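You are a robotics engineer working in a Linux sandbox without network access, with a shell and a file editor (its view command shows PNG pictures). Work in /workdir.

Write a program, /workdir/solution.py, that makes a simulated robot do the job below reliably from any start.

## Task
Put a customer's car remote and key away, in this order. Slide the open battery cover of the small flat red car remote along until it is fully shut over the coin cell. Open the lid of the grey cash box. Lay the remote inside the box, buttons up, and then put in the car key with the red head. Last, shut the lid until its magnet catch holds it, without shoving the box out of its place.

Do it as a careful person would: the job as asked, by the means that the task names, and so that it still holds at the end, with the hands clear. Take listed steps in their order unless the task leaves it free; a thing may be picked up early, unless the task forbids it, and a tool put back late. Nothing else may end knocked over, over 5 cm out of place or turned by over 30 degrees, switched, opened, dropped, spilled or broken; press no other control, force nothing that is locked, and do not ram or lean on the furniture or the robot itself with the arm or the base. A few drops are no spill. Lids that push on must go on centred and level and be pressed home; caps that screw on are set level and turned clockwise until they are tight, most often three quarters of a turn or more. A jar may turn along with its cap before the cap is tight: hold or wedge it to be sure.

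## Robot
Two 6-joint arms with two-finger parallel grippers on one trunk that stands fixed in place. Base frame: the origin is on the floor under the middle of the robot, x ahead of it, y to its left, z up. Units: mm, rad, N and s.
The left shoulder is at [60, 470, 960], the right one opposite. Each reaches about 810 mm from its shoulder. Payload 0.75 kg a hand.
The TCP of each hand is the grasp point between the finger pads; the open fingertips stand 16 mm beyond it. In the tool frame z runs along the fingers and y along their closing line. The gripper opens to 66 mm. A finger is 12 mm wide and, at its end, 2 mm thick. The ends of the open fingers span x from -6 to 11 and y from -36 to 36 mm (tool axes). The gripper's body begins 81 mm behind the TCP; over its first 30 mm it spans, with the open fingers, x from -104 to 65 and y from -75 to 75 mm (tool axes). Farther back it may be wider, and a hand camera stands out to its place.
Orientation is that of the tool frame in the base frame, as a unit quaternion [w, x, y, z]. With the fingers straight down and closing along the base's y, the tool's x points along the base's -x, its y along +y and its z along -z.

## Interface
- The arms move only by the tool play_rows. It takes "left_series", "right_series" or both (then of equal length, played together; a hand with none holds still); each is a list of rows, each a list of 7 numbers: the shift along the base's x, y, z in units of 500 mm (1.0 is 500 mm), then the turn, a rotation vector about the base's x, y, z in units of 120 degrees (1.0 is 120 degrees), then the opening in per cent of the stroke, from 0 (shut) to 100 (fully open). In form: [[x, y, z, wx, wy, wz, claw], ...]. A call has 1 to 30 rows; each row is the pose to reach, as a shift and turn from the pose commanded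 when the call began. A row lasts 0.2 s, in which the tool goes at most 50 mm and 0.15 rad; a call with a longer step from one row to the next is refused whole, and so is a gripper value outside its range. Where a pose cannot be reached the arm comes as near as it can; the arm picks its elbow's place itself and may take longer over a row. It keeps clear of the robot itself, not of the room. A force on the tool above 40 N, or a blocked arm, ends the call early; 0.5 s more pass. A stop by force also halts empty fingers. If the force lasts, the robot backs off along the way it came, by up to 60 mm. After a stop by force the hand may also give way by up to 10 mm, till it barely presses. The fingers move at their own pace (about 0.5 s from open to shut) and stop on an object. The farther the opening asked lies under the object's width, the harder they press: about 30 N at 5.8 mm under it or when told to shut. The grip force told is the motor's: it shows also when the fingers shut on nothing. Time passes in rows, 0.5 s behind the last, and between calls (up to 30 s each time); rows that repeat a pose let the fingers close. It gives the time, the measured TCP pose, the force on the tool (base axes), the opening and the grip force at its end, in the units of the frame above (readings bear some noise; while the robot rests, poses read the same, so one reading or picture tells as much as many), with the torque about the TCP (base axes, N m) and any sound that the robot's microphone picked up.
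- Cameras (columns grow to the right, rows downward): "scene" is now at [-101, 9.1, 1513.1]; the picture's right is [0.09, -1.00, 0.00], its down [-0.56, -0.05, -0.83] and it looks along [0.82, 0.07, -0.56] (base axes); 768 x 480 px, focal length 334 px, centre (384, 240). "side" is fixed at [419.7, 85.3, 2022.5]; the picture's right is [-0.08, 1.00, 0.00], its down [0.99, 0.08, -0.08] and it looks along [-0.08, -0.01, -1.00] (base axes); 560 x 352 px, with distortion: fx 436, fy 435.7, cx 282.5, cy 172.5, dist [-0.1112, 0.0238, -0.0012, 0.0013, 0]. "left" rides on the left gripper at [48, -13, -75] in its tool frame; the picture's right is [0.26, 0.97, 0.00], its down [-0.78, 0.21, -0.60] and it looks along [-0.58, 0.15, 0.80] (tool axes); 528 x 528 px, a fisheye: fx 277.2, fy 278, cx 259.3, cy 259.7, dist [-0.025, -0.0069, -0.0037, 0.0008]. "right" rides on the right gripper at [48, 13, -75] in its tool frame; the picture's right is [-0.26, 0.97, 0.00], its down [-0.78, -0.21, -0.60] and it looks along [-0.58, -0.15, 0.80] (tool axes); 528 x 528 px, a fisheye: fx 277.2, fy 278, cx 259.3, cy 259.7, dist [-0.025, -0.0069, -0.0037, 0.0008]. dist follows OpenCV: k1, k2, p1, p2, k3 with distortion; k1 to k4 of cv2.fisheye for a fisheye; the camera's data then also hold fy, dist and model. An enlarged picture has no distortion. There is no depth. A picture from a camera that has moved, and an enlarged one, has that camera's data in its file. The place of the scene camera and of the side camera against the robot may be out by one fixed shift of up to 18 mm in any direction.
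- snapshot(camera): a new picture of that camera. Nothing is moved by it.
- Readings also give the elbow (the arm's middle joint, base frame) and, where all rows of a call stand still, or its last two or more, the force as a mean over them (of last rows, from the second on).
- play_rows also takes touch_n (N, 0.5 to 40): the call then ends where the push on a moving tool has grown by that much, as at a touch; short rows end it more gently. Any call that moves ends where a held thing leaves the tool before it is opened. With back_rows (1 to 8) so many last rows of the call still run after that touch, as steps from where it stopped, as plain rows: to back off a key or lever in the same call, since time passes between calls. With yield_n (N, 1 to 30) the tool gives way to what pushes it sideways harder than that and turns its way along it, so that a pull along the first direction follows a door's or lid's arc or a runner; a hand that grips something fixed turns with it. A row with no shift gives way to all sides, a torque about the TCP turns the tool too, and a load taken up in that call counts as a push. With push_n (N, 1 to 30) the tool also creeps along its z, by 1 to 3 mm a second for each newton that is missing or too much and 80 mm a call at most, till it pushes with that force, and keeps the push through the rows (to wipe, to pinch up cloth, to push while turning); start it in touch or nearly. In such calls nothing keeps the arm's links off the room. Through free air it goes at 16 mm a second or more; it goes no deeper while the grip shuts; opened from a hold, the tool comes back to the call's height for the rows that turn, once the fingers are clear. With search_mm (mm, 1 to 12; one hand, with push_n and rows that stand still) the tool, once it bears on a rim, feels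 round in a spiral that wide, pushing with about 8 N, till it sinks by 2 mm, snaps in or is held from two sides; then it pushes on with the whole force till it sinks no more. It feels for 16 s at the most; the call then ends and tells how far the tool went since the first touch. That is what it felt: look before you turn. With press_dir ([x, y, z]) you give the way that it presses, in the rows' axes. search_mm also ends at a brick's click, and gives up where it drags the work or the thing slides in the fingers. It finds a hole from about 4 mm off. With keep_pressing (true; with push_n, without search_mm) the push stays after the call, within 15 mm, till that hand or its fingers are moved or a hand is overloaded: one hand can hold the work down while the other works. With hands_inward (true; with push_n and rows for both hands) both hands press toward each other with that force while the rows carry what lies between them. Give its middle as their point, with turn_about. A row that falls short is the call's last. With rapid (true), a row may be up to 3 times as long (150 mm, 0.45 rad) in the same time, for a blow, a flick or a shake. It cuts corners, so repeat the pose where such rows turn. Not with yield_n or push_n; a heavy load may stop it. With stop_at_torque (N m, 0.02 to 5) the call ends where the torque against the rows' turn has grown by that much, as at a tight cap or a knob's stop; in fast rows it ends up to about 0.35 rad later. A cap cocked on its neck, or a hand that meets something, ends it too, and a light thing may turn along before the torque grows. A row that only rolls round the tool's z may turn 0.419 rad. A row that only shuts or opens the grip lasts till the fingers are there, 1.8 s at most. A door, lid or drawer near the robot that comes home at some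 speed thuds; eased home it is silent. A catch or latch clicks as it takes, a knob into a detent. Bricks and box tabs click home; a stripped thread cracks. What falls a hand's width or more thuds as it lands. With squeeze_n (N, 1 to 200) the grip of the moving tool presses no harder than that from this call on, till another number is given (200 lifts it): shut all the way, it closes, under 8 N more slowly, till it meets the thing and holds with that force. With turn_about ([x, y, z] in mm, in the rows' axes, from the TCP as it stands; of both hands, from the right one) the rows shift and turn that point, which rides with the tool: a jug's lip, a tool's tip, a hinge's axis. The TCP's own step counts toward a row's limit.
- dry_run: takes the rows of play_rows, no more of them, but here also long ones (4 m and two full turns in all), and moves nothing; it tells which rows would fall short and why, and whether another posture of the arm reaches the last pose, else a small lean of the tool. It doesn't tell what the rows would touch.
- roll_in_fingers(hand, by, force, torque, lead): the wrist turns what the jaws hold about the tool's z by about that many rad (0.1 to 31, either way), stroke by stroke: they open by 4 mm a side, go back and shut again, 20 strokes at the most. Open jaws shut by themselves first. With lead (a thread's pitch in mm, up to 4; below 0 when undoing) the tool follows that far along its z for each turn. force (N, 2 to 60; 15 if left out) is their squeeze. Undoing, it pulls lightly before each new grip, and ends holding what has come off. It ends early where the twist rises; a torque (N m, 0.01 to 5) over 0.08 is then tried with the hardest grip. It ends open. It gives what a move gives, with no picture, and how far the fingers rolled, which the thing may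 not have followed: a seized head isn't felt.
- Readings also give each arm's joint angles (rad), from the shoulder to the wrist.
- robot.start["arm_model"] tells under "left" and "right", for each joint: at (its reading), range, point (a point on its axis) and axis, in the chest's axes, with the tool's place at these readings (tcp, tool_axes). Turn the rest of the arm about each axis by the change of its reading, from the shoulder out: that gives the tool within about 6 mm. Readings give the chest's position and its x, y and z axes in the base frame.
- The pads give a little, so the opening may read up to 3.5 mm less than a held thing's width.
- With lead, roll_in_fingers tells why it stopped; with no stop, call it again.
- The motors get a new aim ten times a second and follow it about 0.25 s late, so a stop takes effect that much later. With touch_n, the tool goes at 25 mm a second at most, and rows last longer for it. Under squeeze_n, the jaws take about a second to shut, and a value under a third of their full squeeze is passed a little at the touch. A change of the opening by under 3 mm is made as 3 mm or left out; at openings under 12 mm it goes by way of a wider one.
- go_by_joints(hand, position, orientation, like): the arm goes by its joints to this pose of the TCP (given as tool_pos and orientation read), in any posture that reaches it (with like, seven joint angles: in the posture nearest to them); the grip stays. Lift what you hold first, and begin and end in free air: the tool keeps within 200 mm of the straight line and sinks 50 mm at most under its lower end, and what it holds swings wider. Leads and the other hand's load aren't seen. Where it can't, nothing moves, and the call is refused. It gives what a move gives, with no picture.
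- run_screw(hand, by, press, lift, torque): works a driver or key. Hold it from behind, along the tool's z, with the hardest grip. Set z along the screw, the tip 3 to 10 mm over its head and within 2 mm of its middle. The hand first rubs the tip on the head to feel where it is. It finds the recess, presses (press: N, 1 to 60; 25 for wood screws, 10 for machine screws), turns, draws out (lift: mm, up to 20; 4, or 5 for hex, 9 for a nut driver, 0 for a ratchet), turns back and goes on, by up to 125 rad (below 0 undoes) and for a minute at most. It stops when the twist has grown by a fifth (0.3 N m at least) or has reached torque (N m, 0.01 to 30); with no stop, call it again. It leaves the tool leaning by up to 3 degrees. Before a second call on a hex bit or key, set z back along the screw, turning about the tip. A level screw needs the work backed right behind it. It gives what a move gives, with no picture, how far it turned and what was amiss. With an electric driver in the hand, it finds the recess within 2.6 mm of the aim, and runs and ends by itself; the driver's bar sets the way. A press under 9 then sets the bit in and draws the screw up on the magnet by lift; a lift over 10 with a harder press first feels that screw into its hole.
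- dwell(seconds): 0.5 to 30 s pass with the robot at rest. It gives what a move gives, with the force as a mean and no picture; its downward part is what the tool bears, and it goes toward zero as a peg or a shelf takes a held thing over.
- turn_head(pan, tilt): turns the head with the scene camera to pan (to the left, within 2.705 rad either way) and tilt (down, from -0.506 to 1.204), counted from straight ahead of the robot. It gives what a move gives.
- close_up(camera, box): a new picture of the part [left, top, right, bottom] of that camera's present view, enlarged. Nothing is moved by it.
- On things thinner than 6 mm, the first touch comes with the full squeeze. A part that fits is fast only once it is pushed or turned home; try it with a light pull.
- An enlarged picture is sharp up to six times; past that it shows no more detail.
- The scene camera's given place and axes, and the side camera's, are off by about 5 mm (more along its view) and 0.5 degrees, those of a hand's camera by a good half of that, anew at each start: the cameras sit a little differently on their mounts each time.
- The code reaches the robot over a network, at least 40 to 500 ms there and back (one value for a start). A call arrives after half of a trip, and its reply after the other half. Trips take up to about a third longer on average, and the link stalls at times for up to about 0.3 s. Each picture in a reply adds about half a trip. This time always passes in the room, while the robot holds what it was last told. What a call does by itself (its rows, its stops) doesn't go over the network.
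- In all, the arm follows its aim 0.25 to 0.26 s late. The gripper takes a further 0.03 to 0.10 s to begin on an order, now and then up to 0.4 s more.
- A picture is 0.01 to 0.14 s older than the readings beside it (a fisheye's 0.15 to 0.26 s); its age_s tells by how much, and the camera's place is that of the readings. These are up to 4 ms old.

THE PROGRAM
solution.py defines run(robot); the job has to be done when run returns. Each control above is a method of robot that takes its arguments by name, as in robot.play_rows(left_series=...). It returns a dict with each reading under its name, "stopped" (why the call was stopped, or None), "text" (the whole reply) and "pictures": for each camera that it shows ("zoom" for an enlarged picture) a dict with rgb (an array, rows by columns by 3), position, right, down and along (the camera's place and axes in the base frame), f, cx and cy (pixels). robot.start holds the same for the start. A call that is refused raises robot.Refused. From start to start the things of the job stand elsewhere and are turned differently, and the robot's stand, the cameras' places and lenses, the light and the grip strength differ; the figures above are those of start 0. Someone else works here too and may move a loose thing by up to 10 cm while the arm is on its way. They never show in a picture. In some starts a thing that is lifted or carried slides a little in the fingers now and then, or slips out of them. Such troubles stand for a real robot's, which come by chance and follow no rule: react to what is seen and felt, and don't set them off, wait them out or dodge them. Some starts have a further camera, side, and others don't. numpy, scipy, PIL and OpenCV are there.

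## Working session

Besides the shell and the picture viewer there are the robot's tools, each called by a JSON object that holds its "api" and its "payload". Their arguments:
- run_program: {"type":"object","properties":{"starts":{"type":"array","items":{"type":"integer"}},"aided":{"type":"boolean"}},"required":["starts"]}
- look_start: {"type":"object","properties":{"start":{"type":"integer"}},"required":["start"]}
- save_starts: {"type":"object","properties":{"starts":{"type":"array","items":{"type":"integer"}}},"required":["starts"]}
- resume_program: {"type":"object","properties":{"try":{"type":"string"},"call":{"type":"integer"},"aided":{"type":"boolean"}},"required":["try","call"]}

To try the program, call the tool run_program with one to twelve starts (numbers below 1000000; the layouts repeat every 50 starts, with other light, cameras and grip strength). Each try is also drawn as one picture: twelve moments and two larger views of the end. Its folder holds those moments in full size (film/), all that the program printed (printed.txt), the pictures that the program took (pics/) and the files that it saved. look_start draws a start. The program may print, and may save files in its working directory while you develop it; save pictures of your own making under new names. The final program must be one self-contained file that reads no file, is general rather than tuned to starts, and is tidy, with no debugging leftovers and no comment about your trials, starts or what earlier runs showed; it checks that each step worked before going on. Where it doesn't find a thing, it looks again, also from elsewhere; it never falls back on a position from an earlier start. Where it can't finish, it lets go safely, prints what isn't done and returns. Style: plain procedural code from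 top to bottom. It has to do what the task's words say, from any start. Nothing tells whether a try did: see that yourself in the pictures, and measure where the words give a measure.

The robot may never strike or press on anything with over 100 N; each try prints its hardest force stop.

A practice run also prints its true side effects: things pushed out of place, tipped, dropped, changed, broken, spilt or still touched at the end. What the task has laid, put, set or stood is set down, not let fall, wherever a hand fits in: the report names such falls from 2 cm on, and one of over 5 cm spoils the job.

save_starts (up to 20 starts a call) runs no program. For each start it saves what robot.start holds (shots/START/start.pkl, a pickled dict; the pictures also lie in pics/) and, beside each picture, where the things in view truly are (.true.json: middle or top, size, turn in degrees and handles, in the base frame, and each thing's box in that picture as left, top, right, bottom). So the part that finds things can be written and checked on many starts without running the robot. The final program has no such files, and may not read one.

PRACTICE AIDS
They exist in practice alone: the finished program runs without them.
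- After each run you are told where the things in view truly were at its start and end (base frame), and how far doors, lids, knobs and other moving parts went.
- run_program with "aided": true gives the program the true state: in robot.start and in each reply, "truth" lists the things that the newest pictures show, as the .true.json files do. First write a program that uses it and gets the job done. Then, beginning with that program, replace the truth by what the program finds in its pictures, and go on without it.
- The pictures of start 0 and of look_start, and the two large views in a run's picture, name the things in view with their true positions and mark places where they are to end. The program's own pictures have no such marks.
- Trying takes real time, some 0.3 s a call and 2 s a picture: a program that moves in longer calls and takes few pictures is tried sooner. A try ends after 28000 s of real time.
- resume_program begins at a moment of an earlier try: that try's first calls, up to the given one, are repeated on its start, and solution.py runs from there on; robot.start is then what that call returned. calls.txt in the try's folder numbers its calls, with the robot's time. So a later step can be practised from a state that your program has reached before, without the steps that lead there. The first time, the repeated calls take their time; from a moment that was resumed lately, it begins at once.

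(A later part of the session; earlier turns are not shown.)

```bash
cd /workdir; cat src/d_find.py src/e_1move.py
```

```text
# ---------------------------------------------------------------- looking for the things

def bench_front(picture):
    """How far ahead of the robot the bench's top begins: where it first darkens on the way to the robot."""
    x, y = np.meshgrid(np.arange(400, 180, -2.0), np.arange(-450, 451, 10.0), indexing="ij")
    light = sample(picture, picture["light"], np.stack([x, y, BENCH + 0 * x], -1))
    drop = np.median(light[:-4] - light[4:], 1)
    first = np.argmax(drop > 0.3 * min(drop.max(), 0.2))
    return x[first + np.argmax(drop[first:first + 4]) + 2, 0]


def the_right_way(picture, name, place, axes):
    """Of a pose and its half turn, the one with the box's tab or the key's blade on the proper side."""
    measure = frontness if name == "box" else bladeness
    return max((axes, axes @ about(2, np.pi)), key=lambda a: measure(picture, place, a))


def resting_place(picture, place):
    """Where a thing lies that shows at a place on the bench: there, on the shut lid or in the open box."""
    box_place, box_axes = S.things["box"]
    nearer = place + (picture["position"] - place) * (FLOOR if S.lid else LID_TOP) / (picture["position"][2] - BENCH)
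    return nearer if np.all(np.abs((nearer - box_place) @ box_axes)[:2] < (BOX_X, BOX_Y)) else place


def box_has_moved(pose):
    """What the box bears has gone with it; so has its own place, if it was someone else who moved it."""
    def along(place, axes):
        return pose[0] + rotation @ (place - old_place), rotation @ axes

    old_place, old_axes = S.things["box"]
    rotation = pose[1] @ old_axes.T
    S.things.update({name: along(*borne) for name, borne in S.things.items() if borne[0][2] > BENCH + 1})
    if S.box_home and not S.worked and norm(pose[0] - old_place) > 25:
        S.box_home = along(*S.box_home)


def behind_box(picture, name):
    """Whether the box hides any of the place where a thing was last seen."""
    points = footprint(name, *present_pose(name))
    return sample(picture, without(picture, "box", 6)["clear"], points).mean() < 0.9


def find(picture, camera, name):
    """Looks for a thing all over the bench and notes its pose. False if the picture doesn't show it.

    A thing that the box has come to hide keeps its noted pose, which the hand that goes for it checks.
    """
    if name != "box" and name in S.things and behind_box(picture, name):
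        return True
    known = name == "box" and name in S.things
    noted = None if name == "box" else S.things.pop(name, None)
    if known:
        yaws = yaw_of(S.things[name][1]) + np.arange(-30, 31, 5) * DEG
        place, axes, score, lid = max(((*search(picture, name, S.things[name][0], (110, 110), lid, yaws), lid)
                                       for lid in (0.0, LID_STOP)), key=lambda found: found[2])
    else:
        place, lid = search(picture, name, vec(490, 80, BENCH), (230, 500))[0], 0.0
        place, axes, score = search(picture, name, place if name == "box" else resting_place(picture, place), (30, 30))
    if score < 0.4:
        return False
    close, level = enlarged(picture, camera, place + (50 * UP if name == "box" else 0), 220 if name == "box" else 75), place[2]
    reaches = (12, 8, 6, 4, 3) if name == "box" else (4, 3, 2, 2)
    place, axes, quality, _ = fit(close, name, place, axes, reaches, vec(20, 20, 3, 0.01, 0.01, 0.2), place, lid)
    if quality < 0.45:
        return False
    if name == "key" and noted and norm(place - noted[0]) < 35:
        axes = axes @ about(2, np.pi * (axes[:, 0] @ noted[1][:, 0] < 0))
    elif name != "remote" and not known:
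        axes = the_right_way(close, name, place, axes)
    pose = (vec(*place[:2], level), about(2, yaw_of(axes)))
    if known:
        box_has_moved(pose)
        S.lid = lid
    S.things[name] = pose
    return True


def survey(names):
    """Finds things with the head's camera, or failing that with those of the hands from several places."""
    for hand in HANDS:
        go_home(hand)
    missing = list(names)
    for spot, camera in [(None, "scene"), *itertools.product(((480, 350), (370, 150), (480, 480)), HANDS)]:
        if spot:
            tip = vec(spot[0], spot[1] * np.sign(SHOULDER[camera][1]), BENCH + 290)
            travel(camera, joints_for(camera, tip, tool_axes(vec(0.35, 0, -1), EY)), STROKE)
        picture = snapshot(camera)
        if camera == "scene":
            S.view, S.front = picture, bench_front(picture)
        missing = [name for name in missing if not find(picture, camera, name)]
        if spot:
            go_home(camera)
        if not missing:
            S.worked = False
            return
    raise Stuck("the " + " and the ".join(missing) + " can't be seen")


def best_fit(picture, place, axes, spread, tip, lid):
    """Fits the box from many poses scattered round the one given, and then round the best that were found."""
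    def rank(found):
        rotation = found[1] @ axes.T
        change = np.r_[found[0] - tip - rotation @ (place - tip), rotvec_of(rotation)]
        return 0.006 * np.sum((change / spread) ** 2) - found[2]

    fits = [fit(picture, "box", place, axes, (14, 10, 7, 5, 3, 2), spread, tip, lid)]
    for count, parents, scatter, reaches in ((24, 0, 1.0, (12, 8, 5, 3, 2)), (12, 4, 0.6, (7, 5, 3, 2)), (6, 2, 0.3, (4, 3, 2, 2))):
        seeds = fits[:parents] or [(place, axes, 0, lid)]
        for (p, a, _, angle), change in zip(itertools.cycle(seeds), scatter * spread * S.chance.normal(size=(count, 6))):
            p, a = tip + turn(change[3:]) @ (p - tip) + change[:3], turn(change[3:]) @ a
            fits.append(fit(picture, "box", p, a, reaches, spread, tip, angle if 0 < lid < LID_STOP else lid))
        fits.sort(key=rank)
    return fits[0]


def sight(hand, name, within=0, lid=0.0):
    """Corrects the frame that a hand works in by its own camera, and gives the picture.

    The thing is sought within so many mm, or else taken to be nearly in place. None if it isn't there.
    """
    picture, tip, tilt = snapshot(hand), read_tip(hand), S.tilt[hand]
    place, axes = S.frame[hand]
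    spread = UNSIGHTED if within else SIGHTED
    if within > 35 or within and name != "box":
        turns, rises = (np.arange(-20, 21, 5), (0,)) if name == "box" else (np.arange(0, 360, 10), (0, -12, 12))
        place, axes, score = max((search(picture, name, place + rise * UP, (within, within), lid, yaw_of(axes) + turns * DEG)
                                  for rise in rises), key=lambda found: found[2])
        if score < 0.3:
            return None
    place, axes = tip + tilt @ (place - tip), tilt @ axes
    if name == "box":
        place, axes, quality, picture["lid"] = best_fit(picture, place, axes, spread, tip, lid)
    else:
        place, axes, quality, _ = fit(picture, name, place, axes, (6, 4, 3, 2, 1, 1), spread, tip)
    picture["pose"], picture["quality"] = (place, axes), quality
    if quality < (0.4 if name == "box" else 0.5):
        return None
    if name == "box" and not lid and facing_lock((picture["position"] - place) @ axes):
        offset = lock_offset(picture, place, axes)
        if offset is not None:
            place, axes = fit(picture, name, place + offset * axes[:, 0], axes, (4, 3, 2, 2), spread, tip)[:2]
    if name == "key" and within:
        axes = the_right_way(picture, name, place, axes)
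    S.tilt[hand] = tilt = turn(np.cross(UP, axes[:, 2]))
    S.frame[hand] = (tip + (place - tip) @ tilt, about(2, yaw_of(tilt.T @ axes)))
    return picture


def arrive(hand, name, tip, axes, width, lid=0.0):
    """Brings a hand to a pose near a thing and sights it. False if it doesn't lie as noted; the note is then put right."""
    if not approach(hand, name, tip, axes, width):
        return False
    seen = sight(hand, name, 30 if name == "box" else 50, lid) is not None
    if seen and abs(yaw_of(S.things[name][1].T @ S.frame[hand][1])) < 20 * DEG:
        return True
    if name != "box":
        level = S.things.pop(name)[0][2]
        if seen:
            S.things[name] = (vec(*S.frame[hand][0][:2], level), S.frame[hand][1])
    return False


def seen_by_hand(hand):
    """How far from its noted place a hand finds the box when it looks down at it. None if it doesn't find it."""
    place, axes = S.things["box"]
    onward = unit((place - SHOULDER[hand]) * (1, 1, 0))
    back = max(50, norm((place - SHOULDER[hand])[:2]) - 530)
    pose = tool_axes(0.55 * onward - UP, np.cross(UP, onward))
    approach(hand, "box", (200 * UP - back * onward) @ axes, axes.T @ pose, STROKE)
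    picture = sight(hand, "box", 50)
    go_home(hand)
    return None if picture is None else (S.frame[hand][0] - place) * (1, 1, 0)


def align_head_camera():
    """Measures how far the head's camera is out against the arms, and notes the box's own place."""
    survey(("box",))
    for _ in range(3):
        place = S.things["box"][0]
        shifts = [shift for shift in map(seen_by_hand, HANDS) if shift is not None]
        survey(("box",))
        if shifts and norm(S.things["box"][0] - place) < 6:
            S.head_shift = np.mean(shifts, 0)
            break
    place, axes = S.things["box"]
    S.box_home = S.things["box"] = (place + S.head_shift, axes)


# ---------------------------------------------------------------- ways of handling a thing

def ways_at(point, axes, width, cost):
    """Ways of setting the fingertips on a point of a thing, one for each of the axes.

    The fingertips' lowest corner comes to the point; away is the direction in which the hand comes and goes.
    """
    return SimpleNamespace(tips=point + np.clip(axes[:, 2:, 0] * 40, -5, 5) * axes[..., 0], axes=axes, width=width,
                           away=UP - axes[..., 2] * (0.4, 0.4, 0), cost=cost)


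def grips(name):
    """Ways to grip a thing across its width, or the box by the handle on its lid."""
    flip, lean = combinations((1, -1), np.arange(-45, 46, 7.5) * DEG)
    axes = tool_axes(-UP, flip[:, None] * (EX if name == "remote" else EY)) @ about(1, lean)
    return ways_at((1 + LID_TOP * (name == "box")) * UP, axes, WIDTH[name] + 16, lean ** 2)


def presses(name):
    """Ways to press on a thing's top with shut fingers."""
    swing, lean, roll = combinations(np.arange(0, 360, 30) * DEG, vec(5, 25, 42) * DEG, np.arange(0, 360, 90) * DEG)
    axes = about(2, swing) @ about(1, lean) @ tool_axes(-UP, EY) @ about(2, roll)
    return ways_at(vec(0, -55, LID_TOP) if name == "box" else HEIGHT[name] * UP, axes, 0, lean ** 2)


def pinches():
    """Ways to pinch the battery cover along the remote, with the finger at the remote's end a little lower."""
    flip, lean = combinations((1, -1), np.arange(-40, 41, 10) * DEG)
    axes = about(1, lean) @ about(0, -7 * DEG) @ tool_axes(-UP, flip[:, None] * EY)
    return ways_at(vec(0, 22, 10), axes, 50, 3 * lean ** 2)


def way_costs(name, ways, places, turns, lid):
    """The cost of each hand, pose of a thing and way of handling it."""
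    path = ways.tips[:, None] + vec(0, 40, CARRY)[:, None] * ways.away[:, None]
    tips = places[:, None, None] + apply(turns[:, None, None], path)
    axes = turns[:, None, None] @ ways.axes[:, None]
    obstacles = blocks(lid, without=(name,))
    return np.array([path_cost(hand, joints_for(hand, tips, axes), ways.width, obstacles, touching=20) + ways.cost
                     for hand in HANDS])


def cheapest(ways, cost, places, turns):
    """The plan with the least of these costs by hand, pose and way."""
    side, pose, way = np.unravel_index(np.argmin(varied(cost)), cost.shape)
    return SimpleNamespace(cost=cost[side, pose, way], hand=HANDS[side], tip=ways.tips[way], axes=ways.axes[way],
                           away=ways.away[way], place=places[pose], turn=turns[pose])


def present_pose(name):
    return S.things[name][0][None], S.things[name][1][None]


def footprint(name, places, turns, wider=0):
    middle, half = BLOCK[name]
    spread = vec(*itertools.product(np.linspace(-1, 1, 5), np.linspace(-1, 1, 5), (0,)))
    return places[:, None] + apply(turns[:, None], middle + spread * (vec(*half) + wider))


def room_for(name, places, turns):
    return gap_to(footprint(name, places, turns), blocks(without=(name,))).min(1)


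def bare(name, places, turns):
    """In which of these poses a thing would lie on bare bench, as the head's camera shows it."""
    points = footprint(name, places, turns, 14)
    warm = sample(S.view, S.view["warm"], points)
    strip = vec(*itertools.product(S.front + np.arange(20, 120, 20), range(-450, 450, 20), (BENCH,)))
    bench = np.median(sample(S.view, S.view["warm"], strip))
    known = gap_to(points, blocks()[1:]) < 22
    return (np.mean((np.abs(warm - bench) > 0.12) & ~known, 1) < 0.1) & (points[..., 0].min(1) > S.front + 6)


# ---------------------------------------------------------------- dragging and carrying

def press_on(name, plan, force):
    hand = plan.hand
    if not arrive(hand, name, plan.tip + 95 * plan.away, plan.axes, STROKE):
        return False
    move(hand, [(plan.tip + 30 * plan.away, plan.axes, 0)], 10, hold=2)
    sight(hand, name)
    move(hand, [(plan.tip + 8 * UP, plan.axes, 0)], 6)
    return move(hand, [(plan.tip - 2 * UP, plan.axes, 0)], 3, -force * UP)


def drag(name, plan):
    """Slides a thing over the bench under the shut fingertips."""
    hand, (place, axes) = plan.hand, S.things[name]
    by = (plan.place - place) @ axes
    if not press_on(name, plan, 5):
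        return False
    move(hand, [(in_frame(hand)[0] + by, plan.axes, 0)], 3, 1.3 * unit(by) - 5 * UP)
    stay(hand, 0, 3)
    return shift(hand, 60 * plan.away, 10)


def touch_down(hand, tip, axes, width, force):
    """Lowers the fingertips to a pose, and on past it till they sink no further."""
    for deeper in (4, 12, 20):
        move(hand, [(tip - deeper * UP, axes, width)], 3, -force * UP)
        if in_frame(hand)[0][2] > tip[2] - deeper:
            return


def holds(hand, name):
    return abs(read_width(hand) - WIDTH[name] + 1) < 5


def take_hold(name, plan):
    """Lowers the fingertips round a thing till they touch down, and grips it."""
    hand, tip, axes, away = plan.hand, plan.tip, plan.axes, plan.away
    wide = min(WIDTH[name] + 22, STROKE)
    if not arrive(hand, name, tip + 95 * away, axes, STROKE):
        return False
    move(hand, [(tip + 35 * away, axes, wide)], 12)
    if sight(hand, name) is None and name != "box":
        return False
    move(hand, [(tip + 10 * UP, axes, wide)], 6)
    touch_down(hand, tip, axes, wide, 2)
    stay(hand, wide, 1, -1 * UP)
    grip(hand, max(WIDTH[name] - 10, 0), 6)
    return holds(hand, name)


def move_box(place, axes):
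    """Takes some of the shut box's weight by its handle, and slides it to a pose."""
    ways, (start, start_axes) = grips("box"), S.things["box"]
    cost = way_costs("box", ways, np.array([start, place]), np.array([start_axes, axes]), 0.0).sum(1, keepdims=True)
    plan = cheapest(ways, cost, place[None], axes[None])
    hand, by, turned = plan.hand, (place - start) @ start_axes, start_axes.T @ axes
    if take_hold("box", plan):
        tip, tool = in_frame(hand)
        goal = aim = by + turned @ tip
        for _ in range(3):
            move(hand, [(aim, turned @ tool, 0)], 3, 5 * UP + 2.5 * unit(goal - in_frame(hand)[0]), turn_step=0.03)
            missed = (goal - in_frame(hand)[0]) * (1, 1, 0)
            if norm(missed) < 3:
                break
            aim = aim + 0.7 * missed
    let_go()
    survey(("box",))


def carry(name, plan):
    """Picks a thing up, carries it and sets it down by touch. True if it is then seen in its new place."""
    hand, tip, axes, away = plan.hand, plan.tip, plan.axes, plan.away
    if not take_hold(name, plan):
        return False
    tight = S.command[hand][2]
    offset = S.frame[hand][0] - S.things.pop(name)[0]
    points = footprint(name, np.zeros((1, 3)), np.eye(3)[None])[0, ::2] - SAG * UP
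    S.load[hand] = np.column_stack([(points - tip) @ axes, np.full(len(points), HEIGHT[name] / 2 + 4)])
    move(hand, [(tip + 15 * UP, axes, tight), (tip + CARRY * away, axes, tight)], 10, NO_FORCE)
    box_place, box_axes = S.things["box"]
    place, turned = (plan.place - box_place) @ box_axes, box_axes.T @ plan.turn
    tip, axes, away = place + turned @ tip, turned @ axes, turned @ away
    if not holds(hand, name) or not approach(hand, "box", tip + CARRY * away, axes, tight) or not holds(hand, name):
        return False
    if place[2] < 1 or sight(hand, "box", 30, S.lid) is None:
        S.frame[hand] = (box_place + offset, box_axes)
    move(hand, [(tip + 65 * away, axes, tight), (tip + 14 * away, axes, tight)], 8, NO_FORCE)
    touch_down(hand, tip, axes, tight, 3)
    stay(hand, WIDTH[name] + 14, 5, -1 * UP)
    S.load[hand] = NO_LOAD
    shift(hand, 70 * away, 10)
    seen_place, seen_axes = S.frame[hand]
    S.frame[hand] = (seen_place + seen_axes @ place, seen_axes @ turned)
    if sight(hand, name, 35) is None:
        return False
    at = box_place + box_axes @ ((S.frame[hand][0] - seen_place) @ seen_axes)
    S.things[name] = (vec(*at[:2], plan.place[2]), box_axes @ seen_axes.T @ S.frame[hand][1])
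    return True


def spare_poses(name):
    """Poses to which a thing may be carried on its way: along the bench's front, or on the shut lid."""
    x, y, yaw = combinations(S.front + vec(45, 70, 100), np.arange(-400, 401, 40), np.arange(0, 360, 30) * DEG)
    places, turns = np.column_stack([x, y, BENCH + 0 * x]), about(2, yaw)
    box_place, box_axes = S.things["box"]
    outside = np.any(np.abs((places - box_place) @ box_axes)[:, :2] > (BOX_X, BOX_Y), 1)
    free = outside & (room_for(name, places, turns) > 20) & bare(name, places, turns)
    if S.lid:
        return places[free], turns[free]
    x, y, yaw = combinations((-45, 0, 45), (-42, 42), (0, np.pi))
    return (np.vstack([places[free], box_place + np.column_stack([x, y, LID_TOP + 0 * x]) @ box_axes.T]),
            np.vstack([turns[free], box_axes @ about(2, yaw + (name == "remote") * np.pi / 2)]))


def dragged_poses(name):
    """The thing's present pose, and those to which it could be dragged from there."""
    place, axes = S.things[name]
    way, far = combinations(np.arange(0, 360, 30) * DEG, (30, 55, 80))
    by, turns = far[:, None] * about(2, way)[..., 0], np.tile(axes, (len(way), 1, 1))
    least = min(room_for(name, *present_pose(name))[0], 10)
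    free = np.all([(room_for(name, place + k * by, turns) > least - 1) & bare(name, place + k * by, turns) for k in (0.3, 0.6, 1)], 0)
    free &= place[2] < BENCH + 1
    return np.vstack([place, place + by[free]]), np.vstack([axes[None], turns[free]])


def plan_detour(name, onward):
    """The first move (drag or carry, and its plan) that brings a thing to a much better place, or None.

    Onward gives the cost of what is to be done with the thing for any of its poses.
    """
    if S.things[name][0][2] < BENCH + 1 and onward(*present_pose(name))[0] < 1.5 * DETOUR:
        return None
    near = dragged_poses(name)
    places, turns = (np.vstack(pair) for pair in zip(near, spare_poses(name)))
    value = onward(places, turns) + 1000 * (places[:, 2] > BENCH + 1)
    stay_put = value[0]
    gripped = way_costs(name, grips(name), places, turns, S.lid)
    for _ in range(2):
        value = np.minimum(value, DETOUR + (gripped + (gripped + value[:, None]).min(1, keepdims=True)).min((0, 2)))
    value += 0.004 * norm(places - places[0])
    value[0] = np.inf
    pressed = way_costs(name, presses(name), *near, S.lid)
    moves = ((carry, cheapest(grips(name), gripped[:, :1] + gripped + value[:, None], places, turns)),
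             (drag, cheapest(presses(name), pressed[:, :1] + pressed + value[:len(near[0]), None], *near)))
    action, plan = min(moves, key=lambda pair: pair[1].cost)
    return (action, plan) if plan.cost + DETOUR < stay_put else None


def put_within_reach(name, onward):
    """Moves a thing out of a place where it is cramped or too far from the hand that needs it."""
    for _ in range(5):
        detour = plan_detour(name, onward)
        if detour is None:
            return
        action, plan = detour
        done = action(name, plan)
        if not done:
            let_go()
        survey(("box",) if done and action is carry else ("box", name))
```

```bash
cd /workdir; cat src/e_2cover.py src/e_4stow.py src/e_5job.py; cat mkdev.sh mkres.sh; cat dev/harness.py
```

```text
# ---------------------------------------------------------------- the battery cover

def cover_gap(close, place, axes):
    """How many mm the cover stands open: told by the part of the bay left bare, its rear edge and its three ribs."""
    place, axes = fit(close, "remote", place, axes, (2, 1, 1), vec(2, 2, 2, 0.02, 0.02, 0.02), place)[:2]
    along, gaps = np.arange(-22, 35.5, 0.1), np.arange(-2, 27, 0.1)
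    x, y = np.meshgrid(np.arange(-7, 7.1, 0.5), along)
    shade, red = (sample(close, close[measure], place + np.stack([x, y, 14.5 + 0 * x], -1) @ axes.T).mean(1)
                  for measure in ("light", "is_red"))
    darker = np.average(shade, weights=red * (along > -10) + 1e-6) - shade
    laid_bare = np.maximum(1 - red, np.clip((darker - 0.08) / 0.15, 0, 1))
    bay = (along > 36 - gaps[:, None]) @ (laid_bare - 0.5) / 10
    lines = np.tanh(gaussian_filter1d(shade, 4.5, order=2) / 0.0007)
    edge, *ribs = (sign * np.interp(at - gaps, along, lines)
                   for at, sign in ((8.9, 1), (27.6, 1), (29.1, -1), (30.65, 1), (32.15, -1), (33.7, 1)))
    return gaps[np.argmax(bay + edge + np.mean(ribs, 0))]


def shut_cover():
    """Slides the cover up to its detent with a fingertip, then pinches it home against the remote's end."""
    survey(("box", "remote", "key"))
    put_within_reach("remote", lambda *poses: way_costs("remote", pinches(), *poses, 0.0).min((0, 2)))
    plan = cheapest(pinches(), way_costs("remote", pinches(), *present_pose("remote"), 0.0), *present_pose("remote"))
    hand = plan.hand

    def pose(y, z, width):
        return plan.tip + vec(0, y - 22, z - 10) + max(z - 25, 0) * (plan.away - UP), plan.axes, width

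    if not arrive(hand, "remote", *pose(10, 105, STROKE)):
        return False
    for _ in range(5):
        move(hand, [pose(15, 55, STROKE)], 12)
        picture = sight(hand, "remote", 60)
        if picture is None:
            return False
        gap = cover_gap(enlarged(picture, hand, picture["pose"][0] + 13 * UP, 55), *picture["pose"])
        if gap < 1.5:
            shift(hand, 40 * plan.away, 15)
            return True
        if gap > 8:
            move(hand, [pose(24 - gap, 30, 0)], 6, hold=3)
            if sight(hand, "remote") is None:
                return False
            move(hand, [pose(24 - gap, 20, 0)], 4)
            move(hand, [pose(24 - gap, 15, 0)], 2, -5 * UP)
            move(hand, [pose(23, 15, 0)], 3, -5 * UP)
        else:
            move(hand, [pose(22, 28, 50)], 6)
            if sight(hand, "remote") is None:
                return False
            move(hand, [pose(22, 17, 50)], 4)
            move(hand, [pose(22, 10, 50)], 2, -4 * UP)
            stay(hand, 44, 2, -5 * UP)
            for width in (38, 35, 32, 29, 26, 23):
                if read_width(hand) > 31.8:
                    grip(hand, width, 1)
            stay(hand, 46, 3)
        shift(hand, 25 * UP, 8)
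    return False


# ---------------------------------------------------------------- into the box

def poses_in_box(name):
    """Poses of a thing on the box's floor, and the cost of each hand, pose and grip for setting it down."""
    x, y, yaw = combinations(np.arange(-80, 81, 20), np.arange(-40, 41, 20), np.arange(0, 360, 20) * DEG)
    place, axes = S.things["box"]
    places, turns = place + np.column_stack([x, y, FLOOR + 0 * x]) @ axes.T, axes @ about(2, yaw)
    room = room_for(name, places, turns)
    places, turns, room = places[room > 10], turns[room > 10], room[room > 10]
    cost = way_costs(name, grips(name), places, turns, LID_STOP) + 0.1 * np.maximum(25 - room, 0)[:, None]
    if name == "remote":
        key_places, key_turns, key_cost = poses_in_box("key")
        key_cost = key_cost.min((0, 2))
        points = np.concatenate([footprint("key", key_places, key_turns),
                                 key_places[:, None] + apply(key_turns[:, None], vec((0, 30, 5), (0, -30, 5)))], 1)
        middle, half = BLOCK[name]
        for i, (p, a) in enumerate(zip(places, turns)):
            apart = gap_to(points, [(p + a @ middle, a, half)]).min(1) > 14
            cost[:, i] += np.min(key_cost + 200 * ~apart) - key_cost.min()
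    return places, turns, cost


def stowing_cost(name):
    """A function that gives, for any poses of a thing, the cost of bringing it into the open box."""
    setting_down = poses_in_box(name)[2].min(1, keepdims=True)
    return lambda *poses: (way_costs(name, grips(name), *poses, LID_STOP) + setting_down).min((0, 2))


def stow(name):
    survey(("box", name))
    put_within_reach(name, stowing_cost(name))
    places, turns, cost = poses_in_box(name)
    return carry(name, cheapest(grips(name), cost + way_costs(name, grips(name), *present_pose(name), LID_STOP), places, turns))


# ---------------------------------------------------------------- the job

def set_up(robot):
    S.robot, S.reply, S.things, S.lid, S.heard, S.attempt = robot, robot.start, {}, 0.0, "", 0
    S.head_shift, S.box_home, S.worked = np.zeros(3), None, False
    S.chance = np.random.default_rng(0)
    S.tip = {hand: np.zeros(3) for hand in HANDS}
    S.command = {hand: (*read_pose(hand), read_width(hand)) for hand in HANDS}
    S.tip = {hand: find_fingertips(hand) for hand in HANDS}
    S.force = {hand: NO_FORCE for hand in HANDS}
    S.load = {hand: NO_LOAD for hand in HANDS}
    S.tilt = {hand: np.eye(3) for hand in HANDS}
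    S.frame = {hand: (np.zeros(3), np.eye(3)) for hand in HANDS}
    S.lag = {hand: (np.column_stack([(0, 10, 12, 0, 0, 0), (4, 19, 10, 5, 7, 4)]) / 1000,
                    np.tile(np.diag([6e-3, 4e-3]) ** 2, (6, 1, 1))) for hand in HANDS}
    S.reply = robot.turn_head(pan=0.1, tilt=0.8)


def let_go():
    """Opens the fingers and draws the hands back from whatever they are at."""
    for hand in HANDS:
        S.load[hand] = NO_LOAD
        if read_tip(hand)[2] < BENCH + 230:
            stay(hand, max(S.command[hand][2], min(read_width(hand) + 14, STROKE)), 3)
            along = in_frame(hand)[1][:, 2]
            shift(hand, -50 * along if along[2] > -0.6 else 70 * UP - 10 * along, 10)


def box_in_place():
    (place, axes), (home, home_axes) = S.things["box"], S.box_home
    return norm(place - home) < 9 and abs(yaw_of(home_axes.T @ axes)) < 4 * DEG


def leave_box_in_place():
    """Slides the shut box back if it has shifted."""
    survey(("box",))
    if not box_in_place():
        move_box(*S.box_home)
    return box_in_place()


STEPS = (("shutting the battery cover", shut_cover), ("opening the box", open_lid),
         ("laying the remote in the box", lambda: stow("remote")), ("putting the key in the box", lambda: stow("key")),
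         ("shutting the box", shut_lid), ("leaving the box in its place", leave_box_in_place))


def run(robot):
    set_up(robot)
    for number, (_, step) in enumerate(STEPS):
        try:
            if number == 0:
                align_head_camera()
            for S.attempt in range(8):
                if step():
                    break
                let_go()
            else:
                raise Stuck("eight attempts failed")
        except (Stuck, robot.Refused) as trouble:
            print(f"Not done: {', '.join(what for what, _ in STEPS[number:])} ({trouble}).")
            break
    for hand in HANDS:
        go_home(hand)
#!/bin/sh
cat src/[a-e]_*.py > solution.py; echo "ONLY = ($1,)" >> solution.py; cat dev/harness.py >> solution.py; python3 -m py_compile solution.py
#!/bin/sh
# mkres.sh steps run call
sh mkdev.sh $1; python3 -c "
import pickle;print('resumed(%r, %d)'%(pickle.load(open('runs/$2/ckpt.pkl','rb'))[$3],$3))" >> solution.py


# ================================================================ dev harness
import pickle, traceback
np.set_printoptions(suppress=True, precision=1, linewidth=200)
DEV = SimpleNamespace(log=[], pics=[], T={}, short=[], peak=0, n=0, ckpt={}, quiet=False)
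def note(*a, short=False):
    t = f"{S.reply.get('clock', 0):5.0f} " + " ".join(str(x) for x in a); DEV.log.append(t)
    if short: DEV.short.append(t.strip())
class Spy:
    def __init__(self, robot): self.r, self.start, self.Refused = robot, robot.start, robot.Refused; self.take(robot.start)
    def take(self, r):
        for t in r.get('truth', []): DEV.T.setdefault(t['name'], {}).update(t)
    def __getattr__(self, name):
        def call(**kw):
            r = getattr(self.r, name)(**kw); self.take(r); DEV.n += 1
            if r.get('stopped'): note('STOP', r['stopped'][:90], short=True)
            for k in r:
                if 'out of reach' in k or 'clear of' in k: note('SHORT', k[:5], r[k][:90], short=True)
            if r.get('heard'): note('HEARD', r['heard'], short=True)
            return r
        return call
def true_state():
    T = DEV.T
    if 'cash box lid' not in T: return ''
    g = lambda n, k: T.get(n, {}).get(k)
    return f"lid {g('cash box lid','now')} piv {g('cash box lid','pivot')} cov {g('red car remote battery cover','now')} rem {g('red car remote','centre')} key {g('car key','centre')}"
def keep(tag, picture, hand=None, **more):
    DEV.pics.append((tag, {k: v for k, v in picture.items() if k not in ('red', 'is_red', 'light', 'warm', 'clear')},
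                     dict({k: v for k, v in S.reply.items() if k != 'pictures'}, T=pickle.loads(pickle.dumps(DEV.T)), tip=S.tip, hand=hand, lid=S.lid,
                          frame=S.frame.get(hand), tilt=S.tilt.get(hand), things=dict(S.things), **more)))
def wrapped(name, after):
    f = globals()[name]
    def g(*a, **k):
        r = f(*a, **k); after(r, *a, **k); return r
    g.__name__ = name; globals()[name] = g
def hand_txt(h): return f"{h[0]} at {in_frame(h)[0]} w{read_width(h):.1f} g{S.reply[h+'_grip_force']:.0f} F{np.round(vec(*S.reply[h+'_contact_force'])@S.frame[h][1]).astype(int)}"
wrapped('move', lambda r, h, goals, *a, **k: note(' move', hand_txt(h), 'e', in_frame(h)[0] - goals[-1][0]))
wrapped('stay', lambda r, h, *a, **k: note(' stay', hand_txt(h)))
wrapped('grip', lambda r, h, *a, **k: note(' grip', a[0], hand_txt(h)))
wrapped('travel', lambda r, h, goal, *w: note(' travel', h[0], 'e', read_tip(h) - pose_at(h, goal)[0], 'q', np.round(goal, 2).tolist()))
wrapped('fit', lambda r, *a, **k: setattr(DEV, 'q', r[2]))
wrapped('snapshot', lambda r, cam: setattr(DEV, 'pic', r))
def after_sight(r, h, name, within=0, lid=0.0):
    keep(f"{len(DEV.pics)}_{name}", DEV.pic, h, name=name, seen_lid=lid)
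    note(f'sight#{len(DEV.pics)-1}', name, 'ok' if r is not None else 'NONE', f"q{DEV.pic.get('quality', 0):.2f} lid{DEV.pic.get('lid', 0) / DEG:.0f}", 'd', S.frame[h][0] - S.things.get(name, S.frame[h])[0], 'tilt', rotvec_of(S.tilt[h]) / DEG, 'tip', in_frame(h)[0], short=r is None)
wrapped('sight', after_sight)
def after_survey(r, names):
    keep(f"{len(DEV.pics)}_scene", S.view)
    DEV.ckpt[DEV.n] = pickle.dumps({k: v for k, v in vars(S).items() if k not in ('robot', 'reply', 'view', 'cover_gap')})
    note(f'survey#{len(DEV.pics)-1} @{DEV.n}', {n[0]: [*np.round(S.things[n][0][:2]).astype(int).tolist(), round(yaw_of(S.things[n][1]) / DEG)] for n in names}, 'lid', round(S.lid / DEG), '|', true_state())
wrapped('survey', after_survey)
def peek(tag):
    keep(f"{len(DEV.pics)}_{tag}", S.robot.snapshot(camera='scene')['pictures']['scene']); return true_state()
for n in ('drag', 'carry'): wrapped(n, lambda r, name, plan, n=n: note(n, name, plan.hand[0], f'c{plan.cost:.0f}', r, short=True))
for n in ('hold_box', 'break_catch'): wrapped(n, lambda r, h, p, n=n: note(n, h[0], r, DEV.flicks, peek(n).split(' piv')[0], short=True))
DEV.flicks = 0
wrapped('move', lambda r, h, goals, step, *a, **k: setattr(DEV, 'flicks', DEV.flicks + (step > 100)))
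wrapped('plan_opening', lambda r: DEV.quiet or note('plan', round(r[0], 1), r[1], 'hold', r[2].point, r[2].axes[:, 2] * 10, 'tab', r[3].x, r[3].axes[:, 2] * 10, 'way', r[4][:3], r[4][3:] / DEG))
_bbp = better_box_pose
def better_box_pose():
    DEV.quiet = True; r = _bbp(); DEV.quiet = False; return r
def after_cover(r, close, *pose):
    keep(f"{len(DEV.pics)}_zoom", close, pose=pose); note('cover', round(r, 1), DEV.T.get('red car remote battery cover', {}).get('now'), short=True)
wrapped('cover_gap', after_cover)
wrapped('seen_ajar', lambda r, h: note('ajar', round(r / DEG), peek('ajar').split(' piv')[0], short=True))
wrapped('move_box', lambda r, p, a: note('move_box off', (S.things['box'][0] - p)[:2], round(yaw_of(a.T @ S.things['box'][1]) / DEG, 1), short=True))
def timed(what, step):
    def g():
        r = step(); b = DEV.T['cash box']; note('==', what.split()[0][:4] + '-' + what.split()[2][:3], r, f"[{b['centre'][0]:.0f} {b['centre'][1]:.0f} {b['yaw']:.0f}]", short=True); return r
    return what, g
STEPS = [timed(*s) for i, s in enumerate(STEPS) if i in ONLY]
real_run = run
def resumed(state, n):
    global set_up, align_head_camera
    def set_up(robot):
        vars(S).update(pickle.loads(state)); S.robot, S.reply, S.attempt = robot, robot.start, 0; DEV.n = n
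    align_head_camera = lambda: None
def box_truth():
    b = DEV.T.get('cash box', {}); l = DEV.T.get('cash box lid', {})
    return f"box {b.get('centre')} lid {l.get('now')} piv {l.get('pivot')} axis {l.get('axis')}"
def watch(hand, tag):
    for h in (hand, OTHER[hand]): keep(f"{len(DEV.pics)}_{tag}", S.robot.snapshot(camera=h)['pictures'][h], h)
    peek(tag); note(f'  watch#{len(DEV.pics)-3}', tag, box_truth(), '|', hand_txt(OTHER[hand]))
def run(robot):
    try: real_run(Spy(robot))
    except Exception: DEV.short.append(traceback.format_exc()[-600:])
    open('log.txt', 'w').write("\n".join(DEV.log) + "\n"); pickle.dump(DEV.pics, open('log.pkl', 'wb')); pickle.dump(DEV.ckpt, open('ckpt.pkl', 'wb'))
    print("; ".join(DEV.short))
```

```bash
cd /workdir; cat dev/x11.py; cat runs/066*/printed.txt | head -50; cat dev/holds.py; python3 dev/holds.py '06[03]*' | tail -60
```

```text
def x11():
    survey(("box", "remote", "key")); _, A, hold, tab, way = plan_opening(); hand = OTHER[A]
    if not arrive(hand, "box", *under_tab(tab, 32, 100)): return True
    for stroke in STROKES:
        move(hand, [under_tab(tab, 20, 44)], 12, NO_FORCE); sight(hand, "box", 30); move(hand, [under_tab(tab, 20, 44)], 12, NO_FORCE); sight(hand, "box")
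        peek('a'); p0 = vec(*DEV.T['cash box lid']['pivot'])
        move(hand, [under_tab(tab, 12, 40)], 4, NO_FORCE, 0)
        extra = meet_wall(hand, under_tab(tab, -2, 40), EY, NO_FORCE)
        flick = under_tab(tab, -3, 40 + stroke), under_tab(tab, -3, 88)
        move(hand, [(tip + extra, axes, width) for tip, axes, width in flick], 149, NO_FORCE, turn_step=1)
        z = (in_frame(hand)[0] - tab.offset)[2]; peek('b'); lid = DEV.T['cash box lid']['now']
        note(stroke, f"z{z:.0f} lid {lid}", vec(*DEV.T['cash box lid']['pivot']) - p0, short=True)
        move(hand, [under_tab(tab, 2, 42)], 6, NO_FORCE)
        if lid > 60: break
    return True
STEPS = [('x', x11)]
STROKES = (60, 80, 100, 120, 145)
172 60 z76 lid 10.0 [ -5. -14.   0.]; 172 HEARD click; 186 80 z85 lid 13.5 [ -3. -11.   0.]; 186 HEARD click; 200 100 z94 lid 13.1 [-5. -8.  0.]; 200 HEARD click; 215 120 z98 lid 13.4 [ -6. -13.   0.]; 215 HEARD click; 229 HEARD click; 231 145 z103 lid -0.0 [-2. -2. -1.]
import re,glob,sys,numpy as np,collections
def nums(s): return np.array([float(x) for x in re.findall(r'-?\d+\.?\d*',s)])
R=collections.defaultdict(list)
for f in [f for a in sys.argv[1:] for f in sorted(glob.glob(f'/workdir/runs/{a}/log.txt'))]:
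    L=open(f).read().split('\n'); name=f.split('/')[-2].replace('_start',':')[1:]
    for i,l in enumerate(L):
        if ' plan ' in l: p=i
        if ' hold_box ' in l:
            v=nums(L[p].split('hold')[1].split('tab')[0]); lean=round(np.degrees(np.arctan2(v[4],-v[5]))/10)*10
            n=sum('sight#' in x for x in L[p:i])-1; nxt=[x for x in L[i:i+40] if ' break_catch ' in x and 'True' in l]
            R[lean].append(f"{name}:{n if 'True' in l else 'X'}"+('' if not nxt else '+' if float(nxt[0].split()[-1])>5 else '-'))
for k in sorted(R): print(k,len(R[k]),' '.join(x for x in R[k] if not x.endswith('1+') or abs(k)>=30))
-40 10 60:129:1- 60:129:1+ 63:99:X 63:99:X 63:99:X 63:99:X 63:99:X 63:99:X 63:99:X 63:99:X
-30 2 60:84:1+ 60:89:1+
-20 2 
-10 5 
0 13 60:93:1- 60:93:1- 60:93:1-
10 2 
20 1 
```

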